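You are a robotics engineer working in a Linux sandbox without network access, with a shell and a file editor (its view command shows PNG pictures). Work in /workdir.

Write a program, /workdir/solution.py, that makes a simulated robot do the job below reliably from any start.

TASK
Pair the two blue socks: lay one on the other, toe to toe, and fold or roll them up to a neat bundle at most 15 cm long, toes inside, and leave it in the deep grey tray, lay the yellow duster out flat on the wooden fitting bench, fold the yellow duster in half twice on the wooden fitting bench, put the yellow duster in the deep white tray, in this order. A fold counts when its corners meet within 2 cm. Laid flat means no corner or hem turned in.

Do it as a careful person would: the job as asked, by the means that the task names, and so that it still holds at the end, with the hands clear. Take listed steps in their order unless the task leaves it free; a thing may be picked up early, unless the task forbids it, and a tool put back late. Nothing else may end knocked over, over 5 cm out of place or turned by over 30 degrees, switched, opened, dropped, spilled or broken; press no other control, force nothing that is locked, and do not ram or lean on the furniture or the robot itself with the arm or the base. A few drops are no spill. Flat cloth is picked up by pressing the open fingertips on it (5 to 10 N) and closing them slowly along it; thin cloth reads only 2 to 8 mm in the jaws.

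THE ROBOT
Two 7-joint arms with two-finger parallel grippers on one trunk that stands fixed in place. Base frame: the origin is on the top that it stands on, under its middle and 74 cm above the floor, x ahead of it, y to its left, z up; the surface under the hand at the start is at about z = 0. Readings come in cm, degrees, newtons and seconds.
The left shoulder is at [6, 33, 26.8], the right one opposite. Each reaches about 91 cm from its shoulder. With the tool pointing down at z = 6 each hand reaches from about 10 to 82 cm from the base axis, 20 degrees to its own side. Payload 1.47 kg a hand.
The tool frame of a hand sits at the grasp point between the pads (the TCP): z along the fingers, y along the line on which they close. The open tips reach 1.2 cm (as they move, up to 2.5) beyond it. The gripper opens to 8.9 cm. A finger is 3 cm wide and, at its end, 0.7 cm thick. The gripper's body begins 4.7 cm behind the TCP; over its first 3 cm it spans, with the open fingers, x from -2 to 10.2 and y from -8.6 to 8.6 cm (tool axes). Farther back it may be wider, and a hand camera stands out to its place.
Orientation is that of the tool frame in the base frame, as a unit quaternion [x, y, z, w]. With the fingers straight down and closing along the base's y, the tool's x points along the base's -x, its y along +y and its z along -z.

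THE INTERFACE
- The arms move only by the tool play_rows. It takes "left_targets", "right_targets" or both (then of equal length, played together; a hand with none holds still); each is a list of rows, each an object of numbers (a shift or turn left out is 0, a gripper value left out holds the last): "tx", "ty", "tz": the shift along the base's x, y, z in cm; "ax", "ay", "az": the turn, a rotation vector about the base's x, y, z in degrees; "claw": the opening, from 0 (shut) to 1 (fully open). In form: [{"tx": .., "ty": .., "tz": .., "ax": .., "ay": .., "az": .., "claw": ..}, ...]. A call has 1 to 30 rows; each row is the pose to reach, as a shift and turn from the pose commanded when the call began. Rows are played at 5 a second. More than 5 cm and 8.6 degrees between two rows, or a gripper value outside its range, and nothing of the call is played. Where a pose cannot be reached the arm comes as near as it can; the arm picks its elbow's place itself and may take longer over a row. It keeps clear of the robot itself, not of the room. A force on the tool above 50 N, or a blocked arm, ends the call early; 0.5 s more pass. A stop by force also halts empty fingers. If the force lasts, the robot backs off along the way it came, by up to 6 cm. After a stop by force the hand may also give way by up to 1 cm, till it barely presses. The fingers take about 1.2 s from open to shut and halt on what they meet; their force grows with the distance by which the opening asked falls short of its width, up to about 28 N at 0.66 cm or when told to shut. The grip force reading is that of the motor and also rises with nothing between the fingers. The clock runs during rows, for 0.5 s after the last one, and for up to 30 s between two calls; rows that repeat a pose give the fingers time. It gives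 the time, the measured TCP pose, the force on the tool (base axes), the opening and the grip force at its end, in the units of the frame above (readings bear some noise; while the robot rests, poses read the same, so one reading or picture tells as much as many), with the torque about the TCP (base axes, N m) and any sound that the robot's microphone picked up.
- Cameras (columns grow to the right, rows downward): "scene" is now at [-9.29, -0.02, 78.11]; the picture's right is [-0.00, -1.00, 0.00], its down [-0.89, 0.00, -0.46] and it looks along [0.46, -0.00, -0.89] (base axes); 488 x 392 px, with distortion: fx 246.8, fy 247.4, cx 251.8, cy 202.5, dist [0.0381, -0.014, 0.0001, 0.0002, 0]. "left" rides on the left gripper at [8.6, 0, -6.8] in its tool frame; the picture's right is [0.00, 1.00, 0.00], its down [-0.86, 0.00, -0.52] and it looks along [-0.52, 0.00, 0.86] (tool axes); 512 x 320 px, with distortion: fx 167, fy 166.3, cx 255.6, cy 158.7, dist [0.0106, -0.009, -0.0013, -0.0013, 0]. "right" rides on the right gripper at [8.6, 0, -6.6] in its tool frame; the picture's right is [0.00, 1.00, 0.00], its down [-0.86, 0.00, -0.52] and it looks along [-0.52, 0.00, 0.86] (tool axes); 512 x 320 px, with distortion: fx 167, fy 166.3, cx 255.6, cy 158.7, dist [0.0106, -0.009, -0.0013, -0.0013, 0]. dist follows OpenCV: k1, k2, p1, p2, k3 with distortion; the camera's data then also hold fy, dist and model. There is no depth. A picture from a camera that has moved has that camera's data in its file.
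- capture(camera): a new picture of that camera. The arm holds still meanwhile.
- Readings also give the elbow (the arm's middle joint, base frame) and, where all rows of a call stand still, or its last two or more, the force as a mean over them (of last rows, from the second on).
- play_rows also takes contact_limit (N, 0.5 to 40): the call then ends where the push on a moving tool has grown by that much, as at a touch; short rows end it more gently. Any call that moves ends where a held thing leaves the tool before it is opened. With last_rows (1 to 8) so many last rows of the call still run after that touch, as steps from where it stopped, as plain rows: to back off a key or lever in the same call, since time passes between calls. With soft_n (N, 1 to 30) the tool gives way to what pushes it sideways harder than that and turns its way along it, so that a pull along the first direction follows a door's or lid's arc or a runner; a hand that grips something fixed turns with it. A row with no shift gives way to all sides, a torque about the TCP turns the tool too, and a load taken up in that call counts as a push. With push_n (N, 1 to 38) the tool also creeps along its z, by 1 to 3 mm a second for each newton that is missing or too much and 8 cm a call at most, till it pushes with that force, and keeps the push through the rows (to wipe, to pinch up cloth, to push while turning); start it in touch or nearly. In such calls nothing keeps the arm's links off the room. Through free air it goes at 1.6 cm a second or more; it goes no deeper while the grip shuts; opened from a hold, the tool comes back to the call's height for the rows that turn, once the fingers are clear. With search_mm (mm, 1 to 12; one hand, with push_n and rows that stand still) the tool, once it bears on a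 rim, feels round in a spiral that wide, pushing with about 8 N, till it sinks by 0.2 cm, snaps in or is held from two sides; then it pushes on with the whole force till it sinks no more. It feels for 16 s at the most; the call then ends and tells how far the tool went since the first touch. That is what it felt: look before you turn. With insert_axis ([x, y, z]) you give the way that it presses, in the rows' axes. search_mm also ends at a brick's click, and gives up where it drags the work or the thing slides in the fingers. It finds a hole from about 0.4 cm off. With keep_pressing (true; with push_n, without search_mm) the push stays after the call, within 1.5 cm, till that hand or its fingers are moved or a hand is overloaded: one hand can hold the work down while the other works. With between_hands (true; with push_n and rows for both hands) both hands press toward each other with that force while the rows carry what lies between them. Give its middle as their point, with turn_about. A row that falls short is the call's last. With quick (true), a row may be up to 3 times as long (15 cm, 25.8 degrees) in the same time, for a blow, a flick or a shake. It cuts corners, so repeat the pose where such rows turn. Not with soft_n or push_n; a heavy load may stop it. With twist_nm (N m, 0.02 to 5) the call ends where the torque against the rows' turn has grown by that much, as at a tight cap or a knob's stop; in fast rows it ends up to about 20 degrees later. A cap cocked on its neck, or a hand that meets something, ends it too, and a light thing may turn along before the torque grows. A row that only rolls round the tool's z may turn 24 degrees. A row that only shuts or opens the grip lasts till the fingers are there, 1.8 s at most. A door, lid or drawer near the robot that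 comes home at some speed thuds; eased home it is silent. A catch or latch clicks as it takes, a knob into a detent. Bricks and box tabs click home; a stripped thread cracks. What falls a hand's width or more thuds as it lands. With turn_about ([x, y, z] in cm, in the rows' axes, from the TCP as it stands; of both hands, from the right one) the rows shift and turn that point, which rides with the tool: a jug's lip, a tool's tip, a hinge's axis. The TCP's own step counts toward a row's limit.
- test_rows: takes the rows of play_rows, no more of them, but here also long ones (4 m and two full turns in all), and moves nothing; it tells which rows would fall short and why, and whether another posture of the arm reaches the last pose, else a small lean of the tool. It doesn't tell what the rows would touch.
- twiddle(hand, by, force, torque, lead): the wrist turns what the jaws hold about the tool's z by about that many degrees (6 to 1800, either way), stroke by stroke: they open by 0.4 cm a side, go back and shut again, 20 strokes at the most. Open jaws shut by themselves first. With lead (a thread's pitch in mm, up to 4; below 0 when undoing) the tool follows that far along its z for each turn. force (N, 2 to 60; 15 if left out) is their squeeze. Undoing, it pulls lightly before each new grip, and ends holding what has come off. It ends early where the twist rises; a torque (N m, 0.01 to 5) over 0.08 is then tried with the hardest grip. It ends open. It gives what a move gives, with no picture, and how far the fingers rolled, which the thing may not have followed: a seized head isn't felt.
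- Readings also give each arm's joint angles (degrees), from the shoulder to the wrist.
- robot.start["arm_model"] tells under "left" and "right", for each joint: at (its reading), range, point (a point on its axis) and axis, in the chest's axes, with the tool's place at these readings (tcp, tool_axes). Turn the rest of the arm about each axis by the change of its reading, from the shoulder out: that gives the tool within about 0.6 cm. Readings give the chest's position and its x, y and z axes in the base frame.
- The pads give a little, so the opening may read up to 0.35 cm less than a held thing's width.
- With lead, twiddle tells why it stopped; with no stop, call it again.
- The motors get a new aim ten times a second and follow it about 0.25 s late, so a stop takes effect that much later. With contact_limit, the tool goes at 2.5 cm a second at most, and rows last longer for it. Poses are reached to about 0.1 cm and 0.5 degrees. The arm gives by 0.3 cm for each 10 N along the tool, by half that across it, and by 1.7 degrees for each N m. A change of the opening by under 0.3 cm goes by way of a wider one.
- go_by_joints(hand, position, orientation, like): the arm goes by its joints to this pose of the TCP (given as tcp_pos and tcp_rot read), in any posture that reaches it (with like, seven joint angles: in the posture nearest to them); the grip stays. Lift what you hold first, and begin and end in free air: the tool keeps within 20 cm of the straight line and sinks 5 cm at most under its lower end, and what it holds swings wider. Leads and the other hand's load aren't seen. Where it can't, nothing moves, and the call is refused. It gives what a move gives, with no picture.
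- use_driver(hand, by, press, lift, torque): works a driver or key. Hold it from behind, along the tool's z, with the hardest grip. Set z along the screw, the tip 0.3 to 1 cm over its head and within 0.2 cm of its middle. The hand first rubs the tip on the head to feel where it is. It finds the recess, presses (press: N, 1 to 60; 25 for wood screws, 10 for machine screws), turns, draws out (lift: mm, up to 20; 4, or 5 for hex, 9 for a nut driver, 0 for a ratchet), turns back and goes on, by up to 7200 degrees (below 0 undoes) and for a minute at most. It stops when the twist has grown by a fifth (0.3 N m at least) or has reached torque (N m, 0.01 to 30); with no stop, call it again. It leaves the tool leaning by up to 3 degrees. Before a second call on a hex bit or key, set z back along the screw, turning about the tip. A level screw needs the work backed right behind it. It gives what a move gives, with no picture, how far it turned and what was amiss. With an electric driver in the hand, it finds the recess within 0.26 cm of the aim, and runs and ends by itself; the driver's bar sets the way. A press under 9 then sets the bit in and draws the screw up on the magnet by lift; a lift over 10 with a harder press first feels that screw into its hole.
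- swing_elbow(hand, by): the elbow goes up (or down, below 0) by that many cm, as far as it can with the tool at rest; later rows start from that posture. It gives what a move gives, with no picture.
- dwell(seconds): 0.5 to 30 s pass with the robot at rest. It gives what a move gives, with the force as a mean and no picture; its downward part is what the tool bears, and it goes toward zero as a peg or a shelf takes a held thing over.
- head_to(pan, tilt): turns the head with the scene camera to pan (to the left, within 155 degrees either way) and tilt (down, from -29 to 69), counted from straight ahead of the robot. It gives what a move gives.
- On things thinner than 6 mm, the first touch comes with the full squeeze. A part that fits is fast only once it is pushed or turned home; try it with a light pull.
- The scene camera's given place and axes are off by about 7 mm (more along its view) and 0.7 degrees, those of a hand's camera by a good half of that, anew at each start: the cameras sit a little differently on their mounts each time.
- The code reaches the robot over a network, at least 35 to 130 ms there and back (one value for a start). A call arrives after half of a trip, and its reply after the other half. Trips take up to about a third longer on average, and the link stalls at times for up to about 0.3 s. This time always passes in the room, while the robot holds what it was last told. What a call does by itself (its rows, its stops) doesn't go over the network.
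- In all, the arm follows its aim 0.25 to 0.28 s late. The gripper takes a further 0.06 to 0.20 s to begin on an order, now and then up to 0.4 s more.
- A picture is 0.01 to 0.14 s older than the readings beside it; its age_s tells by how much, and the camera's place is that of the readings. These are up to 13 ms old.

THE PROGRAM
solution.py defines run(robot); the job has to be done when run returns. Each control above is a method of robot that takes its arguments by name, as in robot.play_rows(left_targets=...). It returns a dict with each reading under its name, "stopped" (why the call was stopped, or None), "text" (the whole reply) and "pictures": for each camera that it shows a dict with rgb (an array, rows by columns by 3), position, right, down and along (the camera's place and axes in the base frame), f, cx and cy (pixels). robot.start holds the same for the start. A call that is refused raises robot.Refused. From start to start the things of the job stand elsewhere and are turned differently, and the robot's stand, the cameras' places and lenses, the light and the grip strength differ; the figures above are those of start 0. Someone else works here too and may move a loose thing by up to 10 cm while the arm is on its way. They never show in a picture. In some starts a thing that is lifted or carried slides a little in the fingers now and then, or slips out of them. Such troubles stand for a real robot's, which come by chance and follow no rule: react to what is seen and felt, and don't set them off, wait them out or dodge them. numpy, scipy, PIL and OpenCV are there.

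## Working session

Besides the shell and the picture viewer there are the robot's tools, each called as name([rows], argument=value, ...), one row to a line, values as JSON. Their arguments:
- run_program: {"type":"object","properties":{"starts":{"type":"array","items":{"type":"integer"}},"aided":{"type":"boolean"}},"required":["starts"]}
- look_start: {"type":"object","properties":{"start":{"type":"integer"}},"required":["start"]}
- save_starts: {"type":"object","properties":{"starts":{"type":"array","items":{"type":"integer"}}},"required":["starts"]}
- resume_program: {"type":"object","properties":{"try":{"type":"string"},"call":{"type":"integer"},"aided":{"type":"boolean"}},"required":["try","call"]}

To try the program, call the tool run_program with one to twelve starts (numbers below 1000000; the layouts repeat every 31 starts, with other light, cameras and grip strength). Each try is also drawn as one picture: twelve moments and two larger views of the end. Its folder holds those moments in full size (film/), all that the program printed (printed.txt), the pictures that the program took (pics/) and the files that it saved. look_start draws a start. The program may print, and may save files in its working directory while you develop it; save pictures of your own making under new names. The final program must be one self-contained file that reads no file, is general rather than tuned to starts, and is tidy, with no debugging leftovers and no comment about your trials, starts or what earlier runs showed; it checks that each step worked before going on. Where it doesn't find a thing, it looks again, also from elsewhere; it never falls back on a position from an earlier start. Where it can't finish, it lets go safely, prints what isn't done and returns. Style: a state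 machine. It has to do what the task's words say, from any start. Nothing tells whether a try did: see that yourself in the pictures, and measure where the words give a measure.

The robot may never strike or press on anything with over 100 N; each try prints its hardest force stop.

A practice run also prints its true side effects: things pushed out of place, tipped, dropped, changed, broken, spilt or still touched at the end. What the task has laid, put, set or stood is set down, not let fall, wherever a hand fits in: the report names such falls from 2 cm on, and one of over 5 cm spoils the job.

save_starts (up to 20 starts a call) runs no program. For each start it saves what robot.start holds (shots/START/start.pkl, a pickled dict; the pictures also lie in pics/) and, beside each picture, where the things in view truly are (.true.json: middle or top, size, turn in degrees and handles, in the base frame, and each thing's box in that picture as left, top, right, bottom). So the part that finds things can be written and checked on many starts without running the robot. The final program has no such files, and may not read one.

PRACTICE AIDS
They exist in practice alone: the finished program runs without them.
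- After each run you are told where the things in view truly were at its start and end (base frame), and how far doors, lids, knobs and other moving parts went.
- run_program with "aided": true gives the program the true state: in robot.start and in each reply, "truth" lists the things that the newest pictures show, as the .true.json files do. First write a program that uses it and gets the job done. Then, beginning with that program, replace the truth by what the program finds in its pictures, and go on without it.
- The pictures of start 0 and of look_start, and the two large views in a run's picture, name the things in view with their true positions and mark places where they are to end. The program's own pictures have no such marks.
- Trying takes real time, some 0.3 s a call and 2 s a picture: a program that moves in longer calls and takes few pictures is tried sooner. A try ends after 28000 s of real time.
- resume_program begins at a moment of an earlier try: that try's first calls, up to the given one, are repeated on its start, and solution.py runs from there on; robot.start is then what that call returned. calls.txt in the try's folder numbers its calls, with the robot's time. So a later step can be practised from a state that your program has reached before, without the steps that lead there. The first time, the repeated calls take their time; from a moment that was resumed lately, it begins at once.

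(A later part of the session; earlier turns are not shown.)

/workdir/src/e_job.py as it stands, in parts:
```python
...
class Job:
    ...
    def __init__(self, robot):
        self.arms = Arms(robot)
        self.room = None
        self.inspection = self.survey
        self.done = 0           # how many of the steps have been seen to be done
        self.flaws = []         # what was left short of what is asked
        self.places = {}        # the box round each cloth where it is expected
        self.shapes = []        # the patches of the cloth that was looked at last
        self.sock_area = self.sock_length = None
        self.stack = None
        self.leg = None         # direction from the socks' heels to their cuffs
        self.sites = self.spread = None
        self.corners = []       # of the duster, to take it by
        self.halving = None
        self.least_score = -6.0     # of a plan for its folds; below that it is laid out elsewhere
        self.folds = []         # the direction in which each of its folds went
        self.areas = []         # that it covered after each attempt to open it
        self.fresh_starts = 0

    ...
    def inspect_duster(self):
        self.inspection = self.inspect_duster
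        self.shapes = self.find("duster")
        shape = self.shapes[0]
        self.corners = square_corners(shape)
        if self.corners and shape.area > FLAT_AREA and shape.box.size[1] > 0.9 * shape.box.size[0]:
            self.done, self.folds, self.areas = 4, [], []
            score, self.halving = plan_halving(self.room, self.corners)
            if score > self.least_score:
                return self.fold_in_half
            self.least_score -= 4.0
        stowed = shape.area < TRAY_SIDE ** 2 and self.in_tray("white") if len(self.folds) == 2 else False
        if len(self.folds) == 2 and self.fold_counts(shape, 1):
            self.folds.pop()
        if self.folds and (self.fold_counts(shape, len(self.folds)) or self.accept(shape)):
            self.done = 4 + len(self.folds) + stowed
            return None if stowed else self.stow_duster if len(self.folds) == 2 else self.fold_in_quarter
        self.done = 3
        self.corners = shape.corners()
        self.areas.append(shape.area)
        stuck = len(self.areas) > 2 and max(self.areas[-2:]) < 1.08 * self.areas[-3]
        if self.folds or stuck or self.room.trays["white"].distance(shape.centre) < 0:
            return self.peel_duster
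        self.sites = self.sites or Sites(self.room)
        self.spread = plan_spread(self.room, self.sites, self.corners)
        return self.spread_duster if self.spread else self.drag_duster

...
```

```bash
cd /workdir; sed -i 's/self.least_score = -6.0 /self.least_score = -3.0 /; s/self.least_score -= 4.0/self.least_score -= 3.0/' src/e_job.py; V=1 python dev/t_dry.py 1 30 2>&1 | cut -c1-330
```

```text
    flap -10.8 left [25. 68.] [50. 67.] rims -0.5 lim 3.6 wall 2.6 robot 22.2 idle 39.3 [ 35. -38.] 25.0
    safe_rows ['glide', 'fold_in_half', 'step'] right rows10 first0 worst3 ball1 -1.1 nominal0.2 other7.6 sw-2>-3 [ 55. -16.  -6. 162.] [ 50. -15. -13. 154.] [ 31. -14.] 7 [-4. -3.] O [31. 14.] [ 40. -12.  -2. 160.  -1.  32. 114.] 29.3 25
1 0 cpu9 sw63 el0 H-0.4 | fold_in_half !an arm would touch something | H-0.0 | H-0.0
    flap -4.0 left [ 20. -21.] [ 38. -14.] rims 31.0 lim 14.4 wall 19.1 robot 0.7 idle 3.4 [ 33. -43.] 0.0
    flap -32.7 right [ 25. -34.] [ 43. -26.] rims 44.3 lim -2.4 wall 4.1 robot 3.9 idle 38.1 [ 33. -43.] 0.0
    swing ['sight', 'fold_in_half', 'step'] right rows15 first14 worst14 ball8 -0.7 nominal-0.7 other25.7 sw-0>-0 [ 36. -19.  -0. 114.] [-17. -42.  -0. 174.] [ 34. -42.] 11 [14. -4.] O [21. 58.] [-60. -28.   0. 160.   0.  48.   0.] 37.6 -101
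    safe_rows ['glide', 'travel', 'sight'] right rows7 first0 worst3 ball1 -4.2 nominal2.4 other30.1 sw-2>-17 [ 35. -26.  -2. 124.] [ 27. -47. -17. 157.] [ 36. -32.] 20 [10. -7.] O [21. 58.] [-60. -28.   0. 160.   0.  48.   0.] 37.2 -96
    swing ['sight', 'fold_in_half', 'step'] right rows15 first14 worst14 ball8 -0.7 nominal-0.7 other25.7 sw-0>-0 [ 36. -19.  -0. 114.] [-17. -42.  -0. 174.] [ 34. -42.] 11 [14. -4.] O [21. 58.] [-60. -28.   0. 160.   0.  48.   0.] 37.6 -101
    safe_rows ['glide', 'travel', 'sight'] right rows7 first0 worst3 ball1 -4.2 nominal2.4 other30.1 sw-2>-17 [ 35. -26.  -2. 124.] [ 27. -47. -17. 157.] [ 36. -32.] 20 [10. -7.] O [21. 58.] [-60. -28.   0. 160.   0.  48.   0.] 37.2 -96
30 0 cpu8 sw40 el0 H-1.8 | H-0.8 | fold_in_half !an arm would touch something | NOFOLD | H-0.8 | fold_in_half !an arm would touch something | NOFOLD
```

```bash
cd /workdir; wc -l src/*.py; cat src/a_geometry.py; cat src/c_arms.py
```

```text
   538 src/a_geometry.py
   373 src/b_vision.py
   303 src/c_arms.py
   416 src/d_plans.py
   417 src/e_job.py
    22 src/z_run.py
  2069 total
"""Pairs the blue socks and puts them in the grey tray, then lays out the yellow duster, folds it
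twice and puts it in the white tray.

Lengths are in cm and angles in degrees, in the robot's base frame; the bench top is at z = 0.
"""
from collections import Counter
from contextlib import suppress
from dataclasses import dataclass, field, replace
from itertools import chain, permutations, product, repeat

import cv2
import numpy as np
from scipy import ndimage
from scipy.optimize import least_squares
from scipy.spatial.transform import Rotation

HANDS = ("left", "right")
OTHER = {"left": "right", "right": "left"}
SHOULDER = {"left": np.array([6.0, 33.0, 26.8]), "right": np.array([6.0, -33.0, 26.8])}
OPEN = 8.89                 # widest opening of the jaws
CAMERA_IN_TOOL = np.array([8.6, 0.0, -6.7])
CAMERA_AXES = np.array([[0.0, 1.0, 0.0], [-0.855, 0.0, -0.518], [-0.518, 0.0, 0.855]])     # right, down, along
UPPER_ARM, FOREARM = np.array([29.3, 5.25]), np.array([34.25, -7.75])       # along each one's axis and across it
HAND_LENGTH = 27.2          # from the shut fingertips back to the flange
WRIST_OFFSET = 7.6          # from the flange across to the wrist joint
WRIST_SPAN = (16.5, 63.4)   # usable distances of the wrist joint from the shoulder
JOINT_RANGE = np.array([[-175, -116, -175, -3, -175, -95, -175], [175, 118, 175, 181, 175, 178, 175]])
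SHELF_HEIGHT, SHELF_DEPTH = 61.5, 24.0      # of the shelf on the wall behind the bench
ARM_BASE, SHOULDER_BULK, MAST = 8.5, 11.0, 4.0      # radii of an arm's base, of its shoulder and of the head's mast
ROLL_LIMIT = 162.0          # of the last joint, in plans
UP = np.array([0.0, 0.0, 1.0])
SWIVEL = 25.0               # by which an elbow is swung from straight up where it needs room
STOP = 0.8                  # what a stop on the way counts against a cm that an arm lacks of free room
SIGN = {"left": 1.0, "right": -1.0}
CLEAR = 11.0                # height at which the fingertips pass over everything on the bench
FINGER_END = 0.7            # thickness of a fingertip
TRAY_SIDE, TRAY_HEIGHT, TRAY_FLOOR = 20.0, 4.6, 0.4


class Setback(Exception):
    """A step went wrong in a way that a new look and another attempt may mend."""


class NoWay(Setback):
    """A move was refused; nothing has moved."""


def best(options):
    """The option with the highest score, which is its first entry."""
    option = max(options, key=lambda option: option[0], default=None)
    if option is None:
        raise Setback("there is no way to take the cloth")
    return option


# --------------------------------------------------------------------------------------------
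# Plane geometry and poses
# --------------------------------------------------------------------------------------------

def unit(angle):
    return np.stack([np.cos(np.radians(angle)), np.sin(np.radians(angle))], -1)


def heading(v):
    return np.degrees(np.arctan2(v[..., 1], v[..., 0]))


def wrap(angle, around=0.0, period=360.0):
    return (angle - around + period / 2) % period - period / 2 + around


def dot(a, b):
    return np.einsum("...i,...i", a, b)


def norm(v):
    return np.sqrt(dot(v, v))


def direction(v):
    return v / np.maximum(norm(v), 1e-9)[..., None]


def left_of(v):
    return np.stack([-v[..., 1], v[..., 0]], -1)


def cross(a, b):
    return a[..., 0] * b[..., 1] - a[..., 1] * b[..., 0]


def normal(a, b):
    """The cross product in space."""
    return a[..., [1, 2, 0]] * b[..., [2, 0, 1]] - a[..., [2, 0, 1]] * b[..., [1, 2, 0]]


def mixed(a, b, angle):
    """The direction that lies at an angle from a toward b."""
    angle = np.radians(angle)[..., None]
    return a * np.cos(angle) + b * np.sin(angle)


def angle_about(axis, a, b):
    return np.degrees(np.arctan2(dot(normal(a, b), axis), dot(a, b) - dot(a, axis) * dot(b, axis)))


def turned(v, angle):
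    c, s = unit(angle)
    return np.asarray(v) @ np.array([[c, s], [-s, c]])


def raised(xy, z):
    xy, z = np.broadcast_arrays(xy, np.asarray(z)[..., None])
    return np.concatenate([xy, z[..., :1]], -1)


def fit_line(points):
    """Middle and direction of the best line through points, pointing from the first to the last."""
    middle = points.mean(axis=0)
    along = np.linalg.svd(points - middle, full_matrices=False)[2][0]
    return middle, along if along @ (points[-1] - points[0]) >= 0 else -along


def meet(a, b):
    """Where two lines, each given as (point, direction), cross."""
    slope = cross(a[1], b[1])
    return a[0] + a[1] * cross(b[0] - a[0], b[1]) / (slope if abs(slope) > 1e-6 else 1e-6)


def finger_length(opening):
    """How far the fingertips reach beyond the TCP: they swing forward as they close."""
    return 5.5 * np.sqrt(1 - (0.6448 - (OPEN - opening) / 11) ** 2) - 3.0


@dataclass
class Pose:
    """A hand's pose: where its fingertips are, the heading of its camera side (the jaws close
    across that), and the heading and angle by which the fingers lean from straight down."""
    xy: np.ndarray
    z: float
    turn: float
    lean: np.ndarray = field(default_factory=lambda: np.zeros(2))
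    swivel: float = 0.0     # by which the elbow is swung to the left of its usual place

    def rotation(self):
        tilt = Rotation.from_rotvec([self.lean[1], -self.lean[0], 0.0], degrees=True)
        return tilt * Rotation.from_euler("yz", [180.0, self.turn - 180.0], degrees=True)

    def axes(self):
        """The directions of the camera side, of the jaws' closing and of the fingers. The fields may be arrays."""
        way, (cos, sin) = direction(self.lean), np.moveaxis(unit(norm(self.lean)), -1, 0)
        level = [raised(v + way * (dot(v, way) * (cos - 1))[..., None], dot(v, way) * sin) for v in (unit(self.turn), unit(self.turn + 90))]
        return *level, raised(way * sin[..., None], -cos)

    def gripper(self, opening):
        """Points on the outside of the fingers and on the lower edges of the gripper's body."""
        back = np.arange(0.0, 7.1, 0.7)
        out = np.minimum(opening / 2 + FINGER_END + 0.53 * back, 8.6)
        points = [(x, side * y, -b) for x in (-1.5, 1.5) for side in (-1, 1) for y, b in zip(out, back)]
        points += [(x, y, -4.7 - finger_length(opening)) for x in np.linspace(-2.0, 10.2, 6) for y in (-3.5, 0.0, 3.5)]
        return raised(self.xy, self.z)[..., None, :] + np.array(points) @ np.stack(np.broadcast_arrays(*self.axes()), -2)

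    def tcp(self, opening):
        return raised(self.xy, self.z) - finger_length(opening) * self.axes()[2]

    def toward(self, other, share):
        return Pose(self.xy + (other.xy - self.xy) * share, self.z + (other.z - self.z) * share,
                    self.turn + (other.turn - self.turn) * share, self.lean + (other.lean - self.lean) * share)

    def at(self, index):
        """One pose or several out of a pose whose fields are arrays."""
        shape = np.broadcast_shapes(self.xy.shape[:-1], np.shape(self.z), np.shape(self.turn), self.lean.shape[:-1])
        xy, lean = (np.broadcast_to(v, shape + (2,))[index] for v in (self.xy, self.lean))
        z, turn, swivel = (np.broadcast_to(v, shape)[index] for v in (self.z, self.turn, self.swivel))
        return Pose(xy, z, turn, lean, swivel)

    def roll(self, hand):
        """Roughly how far the hand is turned from having its camera side away from the shoulder."""
        return self.turn - heading(self.xy - SHOULDER[hand][:2])

    def shifted(self, by=(0.0, 0.0), up=0.0):
        return replace(self, xy=self.xy + by, z=self.z + up)

    @staticmethod
    def stacked(poses):
        return Pose(*(np.array([getattr(pose, name) for pose in poses]) for name in ("xy", "z", "turn", "lean")))

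    @staticmethod
    def of_tool(tcp, rotation, opening):
        fingers = rotation.apply([0.0, 0.0, 1.0])
        lean = direction(fingers[:2]) * np.degrees(np.arccos(np.clip(-fingers[2], -1, 1)))
        upright = Rotation.from_rotvec([-lean[1], lean[0], 0.0], degrees=True) * rotation
        tip = tcp + fingers * finger_length(opening)
        return Pose(tip[:2], float(tip[2]), heading(upright.apply([1.0, 0.0, 0.0])), lean)


@dataclass
class Box:
    """A rectangle on the bench."""
    centre: np.ndarray
    angle: float
    size: np.ndarray

    def local(self, xy):
        return turned(xy - self.centre, -self.angle)

    def distance(self, xy):
        """How far points are outside it; below zero inside."""
        beyond = np.abs(self.local(xy)) - self.size / 2
        return norm(np.maximum(beyond, 0.0)) + np.minimum(beyond.max(axis=-1), 0.0)

    def corners(self):
        return self.centre + turned(np.array([[1, 1], [-1, 1], [-1, -1], [1, -1]]) * self.size / 2, self.angle)

    @staticmethod
    def around(points):
        """The least rectangle round points, with its long side first."""
        centre, size, angle = cv2.minAreaRect(np.asarray(points, np.float32))
        return Box(np.array(centre), angle + 90 * (size[0] < size[1]), np.array(sorted(size, reverse=True)))


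class Balls:
    """Balls that cover something. Their centres may have leading axes, for many places at once."""

    def __init__(self, centres, radii):
        self.centres, self.radii = np.asarray(centres, float), np.asarray(radii, float)

    def gap(self, other):
        apart = norm(self.centres[..., :, None, :] - other.centres[..., None, :, :])
        return (apart - self.radii[:, None] - other.radii).min(axis=(-1, -2))


class Arm(Balls):
    """An arm in one posture or many. It is given by the directions of its upper arm, of the elbow's
    hinge, of its forearm and from the wrist joint to the flange, and by the tool's axes."""
    RADII = np.array([8.8, 6.7, 6.5, 5.0, 6.0, 5.5, 10.5, 7.5, 4.5, 5.0, 5.0])
    RIDGE_RADII = np.array([6.0, 6.0, 5.2, 5.0, 5.0, 5.5, 5.0])
    HAND = slice(-3, None)

    def __init__(self, hand, upper, hinge, fore, offset, tool):
        self.hand, self.upper, self.hinge, self.fore, self.offset, self.tool = hand, upper, hinge, fore, offset, tool
        camera, across, fingers = tool
        elbow = self.elbow = SHOULDER[hand] + UPPER_ARM[0] * upper + UPPER_ARM[1] * normal(hinge, upper)
        wrist = self.wrist = elbow + FOREARM[0] * fore + FOREARM[1] * normal(hinge, fore)
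        flange = self.flange = wrist + WRIST_OFFSET * offset
        self.tip = flange + HAND_LENGTH * fingers
        body, hub, tube = self.tip - 9.5 * fingers, elbow - 9.0 * hinge, wrist - 24.3 * fore
        parts = [SHOULDER[hand] + 15.5 * upper, elbow - 8.0 * hinge, elbow + 1.5 * hinge, *(wrist - back * fore for back in (28.0, 21.0, 11.0)),
                 wrist, flange, body + 8.6 * camera, body + 3.0 * across, body - 3.0 * across]
        ridge = [*(hub + (tube - hub) * share for share in (0.4, 0.7, 1.0)), wrist - 16.0 * fore, wrist - 8.0 * fore, wrist, flange]
        super().__init__(np.stack(np.broadcast_arrays(*parts), -2), self.RADII)
        self.ridge = Balls(np.stack(np.broadcast_arrays(*ridge), -2), self.RIDGE_RADII)     # a closer fit of its highest parts
        self.limits = np.inf        # how far it is from the ends of its reach

    @staticmethod
    def at_joints(hand, joints):
        x, y, z = np.eye(3)
        links = []
        for number, angle in enumerate(np.moveaxis(joints, -1, 0)):
            if number % 2:
                z, x = mixed(z, x, angle), mixed(x, z, -angle)
            else:
                x, y = mixed(x, y, -SIGN[hand] * angle), mixed(y, x, SIGN[hand] * angle)
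            links.append((x, y, z))
        arm = Arm(hand, links[2][2], links[3][1], links[3][2], -links[5][0], (-x, -y, z))
        arm.joint_axes = [y if number % 2 else -SIGN[hand] * z for number, (_, y, z) in enumerate(links)]
        return arm

    @staticmethod
    def at_pose(hand, pose, swivel):
        """The arm whose elbow is swung from straight up to the left by an angle."""
        tool = pose.axes()
        flange = raised(pose.xy, pose.z) - HAND_LENGTH * tool[2] - SHOULDER[hand]
        knuckle = normal(UP, flange)
        for _ in range(3):
            offset = direction(normal(tool[2], knuckle))
            wrist = flange - WRIST_OFFSET * offset
            span, line = norm(wrist), direction(wrist)
            left = direction(normal(UP, line))
            hinge = mixed(left, normal(left, line), swivel)
            rise, fall = (np.degrees(np.arccos(np.clip((a ** 2 + span ** 2 - b ** 2) / (2 * a * span), -1, 1)))
                          for a, b in permutations([norm(UPPER_ARM), norm(FOREARM)]))
            upper, fore = (mixed(line, normal(line, hinge), angle) for angle in (heading(UPPER_ARM) + rise, heading(FOREARM) - fall))
            knuckle = normal(fore, tool[2])
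            knuckle = knuckle * dot(knuckle, hinge)[..., None] + 0.02 * hinge
        arm = Arm(hand, upper, hinge, fore, offset, tool)
        roll = wrap(angle_about(tool[2], tool[0], offset), pose.roll(hand))
        arm.limits = np.min(np.broadcast_arrays(span - WRIST_SPAN[0], WRIST_SPAN[1] - span, (ROLL_LIMIT - np.abs(roll)) / 3,
                                                dot(wrist[..., :2], direction(flange[..., :2])) - 3.0), axis=0)
        return arm

    def swivel(self):
        line = direction(self.wrist - SHOULDER[self.hand])
        return angle_about(line, self.hinge, normal(UP, line))

    def joints(self):
        """The two sets of joint angles for it, with the shoulder bent forward and backward."""
        sign, (camera, _, fingers) = -SIGN[self.hand], self.tool
        knuckle, sets = normal(self.offset, fingers), []
        for way in (1, -1):
            pivot = direction(normal(UP, self.upper)) * way
            turns = ((sign * UP, np.array([0.0, 1.0, 0.0]), pivot), (pivot, UP, self.upper), (sign * self.upper, pivot, self.hinge),
                     (self.hinge, self.upper, self.fore), (sign * self.fore, self.hinge, knuckle), (knuckle, self.fore, fingers),
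                     (sign * fingers, self.offset, camera))
            sets.append(np.stack([angle_about(*turn) for turn in turns], -1))
        return wrap(np.array(sets), JOINT_RANGE.mean(axis=0))

    def pose(self, opening):
        return Pose.of_tool(self.tip - finger_length(0.0) * self.tool[2], Rotation.from_matrix(self.tool).inv(), opening)


def in_range(joints):
    """By how many degrees postures are within the joints' ranges."""
    return np.minimum(joints - JOINT_RANGE[0], JOINT_RANGE[1] - joints).min(axis=-1)


def follow(hand, joints, poses, opening):
    """The joint angles at which an arm passes poses when it moves its joints as little as it can."""
    def least_step(jacobian, error):
        return np.degrees(jacobian @ np.linalg.solve(jacobian.T @ jacobian + 1e-4 * np.eye(6), error))

    passed = []
    for pose in poses:
        tcp, rotation = pose.tcp(opening), pose.rotation()
        for _ in range(2):
            arm = Arm.at_joints(hand, joints)
< truncated lines 335-596 >
... controls and returns why it stopped short of the goals, if it did."""
        try:
            self.reading = control(**arguments)
        except self.robot.Refused as refusal:
            raise NoWay(f"a move was refused: {refusal}")
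        stopped = self.reading["stopped"]
        for hand in set(HANDS) - set(goals):
            if norm(self.measured(hand)[0] - self.aim[hand][0]) > 0.8:
                self.aim[hand] = self.measured(hand)
        for hand, goal in goals.items():
            position, rotation = self.measured(hand)
            miss = norm(position - goal.tcp(self.opening[hand]))
            astray = stopped or miss > 0.8 or np.degrees((rotation * goal.rotation().inv()).magnitude()) > 3
            self.aim[hand] = (position, rotation) if astray else (goal.tcp(self.opening[hand]), goal.rotation())
            if miss > 2.0 and not stopped:
                stopped = f"the {hand} hand fell short"
        return stopped

    def play(self, rows, openings=None, **options):
        """Plays rows of poses, as many for each hand, with the jaws' opening for each row if it is to
        change. Returns why they were stopped, if they were."""
        def row(hand, pose, opening):
            position, rotation = self.aim[hand]
            values = (*(pose.tcp(opening) - position), *(pose.rotation() * rotation.inv()).as_rotvec(degrees=True), opening / OPEN)
            return dict(zip(("tx", "ty", "tz", "ax", "ay", "az", "claw"), map(float, values)))

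        rows = {hand: list(zip(poses, repeat(self.opening[hand]) if openings is None else openings)) for hand, poses in rows.items()}
        for first in range(0, len(next(iter(rows.values()))), 30):
            part = {hand: steps[first:first + 30] for hand, steps in rows.items()}
            targets = {hand + "_targets": [row(hand, *step) for step in steps] for hand, steps in part.items()}
            self.opening.update({hand: steps[-1][1] for hand, steps in part.items()})
            stopped = self.move(self.robot.play_rows, {hand: steps[-1][0] for hand, steps in part.items()}, **targets, **options)
            if stopped:
                return stopped
        return None

    def steer(self, rows, **options):
        """Plays rows as far as they keep the arms clear, and sets elbows right on the way where they drift."""
        just_set = False
        while True:
            counts = {hand: self.safe_rows(hand, rows[hand], alone=len(rows) == 1) for hand in rows}
            count = min(counts.values())
            if count == 0 and just_set:
                raise NoWay("an arm would touch something")
            stopped = self.play({hand: rows[hand][:count] for hand in rows}, **options)
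            rows, just_set = {hand: rows[hand][count:] for hand in rows}, True
            if stopped or not any(rows.values()):
                return stopped
            for hand in rows:
                if counts[hand] == count:
                    self.set_elbow(hand)

    def safe_rows(self, hand, rows, alone):
        """How many of the rows can be played before the elbow has to be set right."""
        postures = follow(hand, self.joints(hand), rows, self.opening[hand])
        arm, unclear = Arm.at_joints(hand, postures), ~self.clear(hand, postures, alone)
        drift = np.abs(arm.swivel() - self.room.swivel[hand])
        if not unclear.any() and drift.max() < max(drift[0] + 3.0, 22.0):
            return len(rows)
        return np.argmax(np.r_[unclear, True] | np.r_[False, (drift > 10.0) & (arm.tip[:, 2] > 2.5)])

    def set_elbow(self, hand):
        """Brings an elbow to its usual swivel, in steps so small that the hand stays where it is."""
        pose = self.pose(hand)
        for _ in range(6):
            start, lack = self.joints(hand), self.room.swivel[hand] - self.arm(hand).swivel()
            if abs(lack) < 4.0:
                return
            ends = self.room.postures(hand, replace(pose, swivel=np.clip(lack, -13.0, 13.0) - lack), self.opening[hand])
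            step = min(ends - start, key=lambda step: np.abs(step).max())
            posture = follow(hand, start + step * min(25.0 / np.abs(step).max(), 1.0), [pose], self.opening[hand])[0]
            if np.abs(posture - start).max() > 35.0 or not self.clear(hand, sweep(start, posture), alone=True).all():
                return
            self.swing(hand, pose, posture)

    def glide(self, paths, step=4.4):
        """Moves through the poses, step cm a row at most. Both hands pass their poses together."""
        stopped = self.steer(self.room.rows(self.poses(), paths, step))
        if stopped:
            raise Setback(stopped)

    def feel(self, goals, step, force):
        """Moves toward the goals until a hand meets that much resistance; tells whether one did."""
        stopped = self.steer(in_rows(self.poses(), {hand: [goal] for hand, goal in goals.items()}, step), contact_limit=force)
        if stopped and "as much as was asked" not in stopped:
            raise Setback(stopped)
        return bool(stopped)

    def clear(self, hand, postures, alone):
        """Which postures keep an arm off the walls, and if it moves alone also off the other arm."""
        now, then, other = self.arm(hand), Arm.at_joints(hand, postures), self.arm(OTHER[hand])
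        off_other = then.gap(other) + self.leeway > min(now.gap(other) - 0.5, -3.0)
        off_walls = self.room.off_walls(then) + self.leeway > np.minimum(self.room.off_walls(now) - 0.2, -0.6)
        return off_walls.all(axis=-1) & (off_other | (not alone))

    def swing(self, hand, goal, posture):
        """Goes to a pose by the joints."""
        if not self.clear(hand, sweep(self.joints(hand), posture), alone=True).all():
            raise NoWay(f"the {hand} arm would touch something")
        stopped = self.move(self.robot.go_by_joints, {hand: goal}, hand=hand, position=goal.tcp(self.opening[hand]).tolist(),
                            orientation=goal.rotation().as_quat().tolist(), like=posture.tolist())
        if stopped:
            raise Setback(stopped)

    def itinerary(self, legs):
        """How cramped it is to take the hands to poses one after the other, and the swings that do it."""
        joints, total, swings = {hand: self.joints(hand) for hand in HANDS}, 0.0, []
        for hand, goal in legs:
            ends = self.room.postures(hand, goal, self.opening[hand])
            if norm(Arm.at_joints(hand, ends[0]).centres - Arm.at_joints(hand, joints[hand]).centres).max() > 1.5:
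                cramp, way = self.room.route(hand, joints[hand], ends, Arm.at_joints(OTHER[hand], joints[OTHER[hand]]))
                swings += [(hand, Arm.at_joints(hand, stop).pose(self.opening[hand]), stop) for stop in way[:-1]] + [(hand, goal, way[-1])]
                total, joints[hand] = total + cramp, way[-1]
        return total, swings

    def travel(self, goals, openings=()):
        """Takes hands through free air to their goals, one after the other, and a hand without one home."""
        goals = {hand: self.room.within_reach(hand, replace(goal, z=max(goal.z, CLEAR))) for hand, goal in goals.items()}
        goals, jaws = {**self.room.home, **goals}, {**self.opening, **dict(openings)}
        rising = {hand: [replace(now, z=max(now.z, CLEAR))] for hand, now in self.poses().items()
                  if now.z < CLEAR - 1.5 or jaws[hand] != self.opening[hand]}
        if rising:
            self.opening.update(jaws)
            self.glide(rising)
        plans = []
        for by_home, (first, second) in product((0, 1), OTHER.items()):
            plans.append(self.itinerary([(second, self.room.home[second])] * by_home + [(first, goals[first]), (second, goals[second])]))
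            if plans[-1][0] < 3 * STOP:
                break
        for hand, goal, posture in min(plans, key=lambda plan: plan[0])[1]:
            try:
                self.swing(hand, goal, posture)
            except NoWay:
                self.glide({hand: [unwound(hand, goal)]})

    def run_jaws(self, poses, openings):
        stopped = self.play(poses, openings)
        if stopped:
            raise Setback(stopped)

    def set_jaws(self, poses, opening, rest=1):
        """Slowly opens or closes the jaws with the fingertips kept at their height, then rests for some rows."""
        now = min(max(self.width(hand) for hand in poses), OPEN)
        openings = [*np.linspace(now, opening, 2 + int(abs(opening - now) / 0.9)), *[opening] * rest]
        self.run_jaws({hand: [pose] * len(openings) for hand, pose in poses.items()}, openings)

    def touch(self, grips, top):
        """Lowers the fingertips onto cloth that is no higher than top; returns how high each hand met it."""
        self.glide({hand: [replace(grip, z=top + 0.3)] for hand, grip in grips.items()}, 3.0)
        heights = {}
        for hand, grip in grips.items():
            self.feel({hand: replace(grip, z=-0.3)}, 0.4, 3.5)
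            heights[hand] = Pose.of_tool(*self.measured(hand), self.opening[hand]).z
        return heights

    def pinch(self, grips, top, press=PRESS):
        """Presses the open fingertips on cloth and closes them along it."""
        heights = self.touch(grips, top)
        self.set_jaws({hand: replace(grip, z=max(heights[hand] - press, 0.03)) for hand, grip in grips.items()}, 0.0, rest=2)
        self.check_hold(grips)

    def scoop(self, grips, inward, flap):
        """Takes layers of cloth by their edge: one fingertip presses them down and stays, while the
        other sweeps the edge in along the bench."""
        heights = self.touch(grips, flap.top)

        def pose(hand, width):
            tilt = min(np.degrees(np.arcsin(np.clip((heights[hand] - flap.sink) / (width + FINGER_END), 0.0, 1.0))), 22.0)
            return by_finger(grips[hand].xy + inward * flap.opening / 2, heights[hand] - flap.press, inward, grips[hand].turn, tilt, width)

        widths = [*np.linspace(flap.opening, flap.thickness, 2 + int((flap.opening - flap.thickness) / 0.45)), *[flap.thickness] * 4]
        down = in_rows(self.poses(), {hand: [pose(hand, flap.opening)] * 2 for hand in grips}, 0.5)
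        self.run_jaws(down, None)
        self.run_jaws({hand: [pose(hand, width) for width in widths] for hand in grips}, widths[:-4] + [0.0] * 4)
        self.check_hold(grips)

    def stroke(self, hand, pin, way, top, lift=0.4):
        """Holds cloth down with one finger while the other strokes it flat, away from there."""
        height = self.touch({hand: pin}, top)[hand] - 0.15
        widths = [*np.linspace(self.opening[hand], GATHER_JAWS, 14), GATHER_JAWS]
        poses = [by_finger(pin.xy, height, -way, pin.turn, -min(np.degrees(lift / width), 7.0), width) for width in widths]
        self.run_jaws({hand: poses}, widths)
        self.glide({hand: [poses[-1].shifted(up=up) for up in (3.0, 9.0)]}, 2.5)

    def check_hold(self, hands):
        for hand in hands:
            if self.width(hand) < EMPTY:
                raise Setback(f"the {hand} hand holds nothing")

    def let_go(self, hands, opening):
        poses = {hand: self.pose(hand) for hand in hands}
        self.set_jaws(poses, opening)
        self.glide({hand: [pose.shifted(up=3), pose.shifted(up=8)] for hand, pose in poses.items()}, 2.7)

    def open_from(self, hand, still, opening):
        """Opens the jaws so that the finger on one side stays where it is."""
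        pose, now = self.pose(hand), self.width(hand)
        across = pose.axes()[1] * np.sign(pose.axes()[1][:2] @ still)
        widths = [*np.linspace(now, opening, 2 + int((opening - now) / 0.6)), opening]
        self.run_jaws({hand: [pose.shifted(across[:2] * (now - width) / 2, across[2] * (now - width) / 2) for width in widths]}, widths)

    def scene(self, pan, tilt=66.0):
        self.move(self.robot.head_to, {}, pan=pan, tilt=tilt)
        return self.picture("scene")

    def picture(self, camera):
        view = View(self.robot.capture(camera=camera)["pictures"][camera])
        if camera != "scene":
            self.correct(view, camera)
            view.block(self.arm(OTHER[camera]))
            for base in SHOULDER.values():
                view.block(Balls([[*base[:2], z] for z in (3, 9, 15, 21, 27)], [6.0, 6.0, 6.5, 8.5, 10.0]))
        if self.room:
            view.balance(self.room.bench)
        return view

    def correct(self, view, hand):
        tcp, rotation = self.measured(hand)
        if self.width(hand) > OPEN - 0.1:
            error = view.mount_error(tcp, rotation)
            if error is not None:
                self.mount_errors[hand].append(error)
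        if self.mount_errors[hand]:
            view.position = view.position + rotation.apply(np.median(self.mount_errors[hand], axis=0))
        view.block_fingers(tcp, rotation, self.width(hand))

    def lookouts(self, hand, box):
        """The best poses from which a hand's camera has a box on the bench in view, clear of its fingers, each with its cost."""
        height, slant, roll = (v.ravel() for v in np.meshgrid((36.0, 44.0), np.arange(-24.0, 33.0, 8.0), np.arange(-135.0, 136.0, 22.5)))
        now, outward = self.pose(hand), direction(box.centre - SHOULDER[hand][:2])
        turn = heading(outward) + roll
        poses = Pose(np.zeros(2), 0.0, turn, unit(turn) * 13.0 + outward * slant[:, None])
        camera = raised(box.centre - outward * (height * np.tan(np.radians(slant)))[:, None], height)
        tool = np.stack(poses.axes(), -2)
        tip = camera - poses.tcp(OPEN) - CAMERA_IN_TOOL @ tool
        poses = replace(poses, xy=tip[:, :2], z=tip[:, 2])
        right, down, along = np.einsum("ct,ntb,nmb->cnm", CAMERA_AXES, tool, raised(box.corners(), 0.0) - camera[:, None])
        cut = np.max([np.abs(right) - 1.4 * along, -down - 0.88 * along, down - 0.13 * along], axis=(0, 2))
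        costs = (np.maximum(cut, 0.0) + height / 8 + np.abs(slant) / 4 + np.abs(turn - now.turn) / 90 + norm(poses.xy - now.xy) / 40
                 - 100 * np.minimum(self.room.margin(hand, poses, alone=True) - 1.5, 0.0))
        return [(costs[i], hand, poses.at(i)) for i in np.argsort(costs)[:4]]

    def look(self, box):
        """A picture of a part of the bench from above; by the hand that is holding something, if one is."""
        holding = [hand for hand in HANDS if self.holds(hand)]
        least, choice = np.inf, None
        for cost, hand, pose in sorted(chain(*(self.lookouts(hand, box) for hand in holding or HANDS)), key=lambda option: option[0]):
            if cost + 2 * STOP < least:
                ends = self.room.postures(hand, pose, OPEN)
                cost += 2 * self.room.route(hand, self.joints(hand), ends, self.room.idle[OTHER[hand]])[0]
                least, choice = min((least, choice), (cost, (hand, pose)), key=lambda option: option[0])
        hand, pose = choice
        self.travel({hand: pose, OTHER[hand]: self.room.aside(OTHER[hand], box, self.room.arm(hand, pose))}, {} if holding else {hand: OPEN})
        return self.picture(hand)
```

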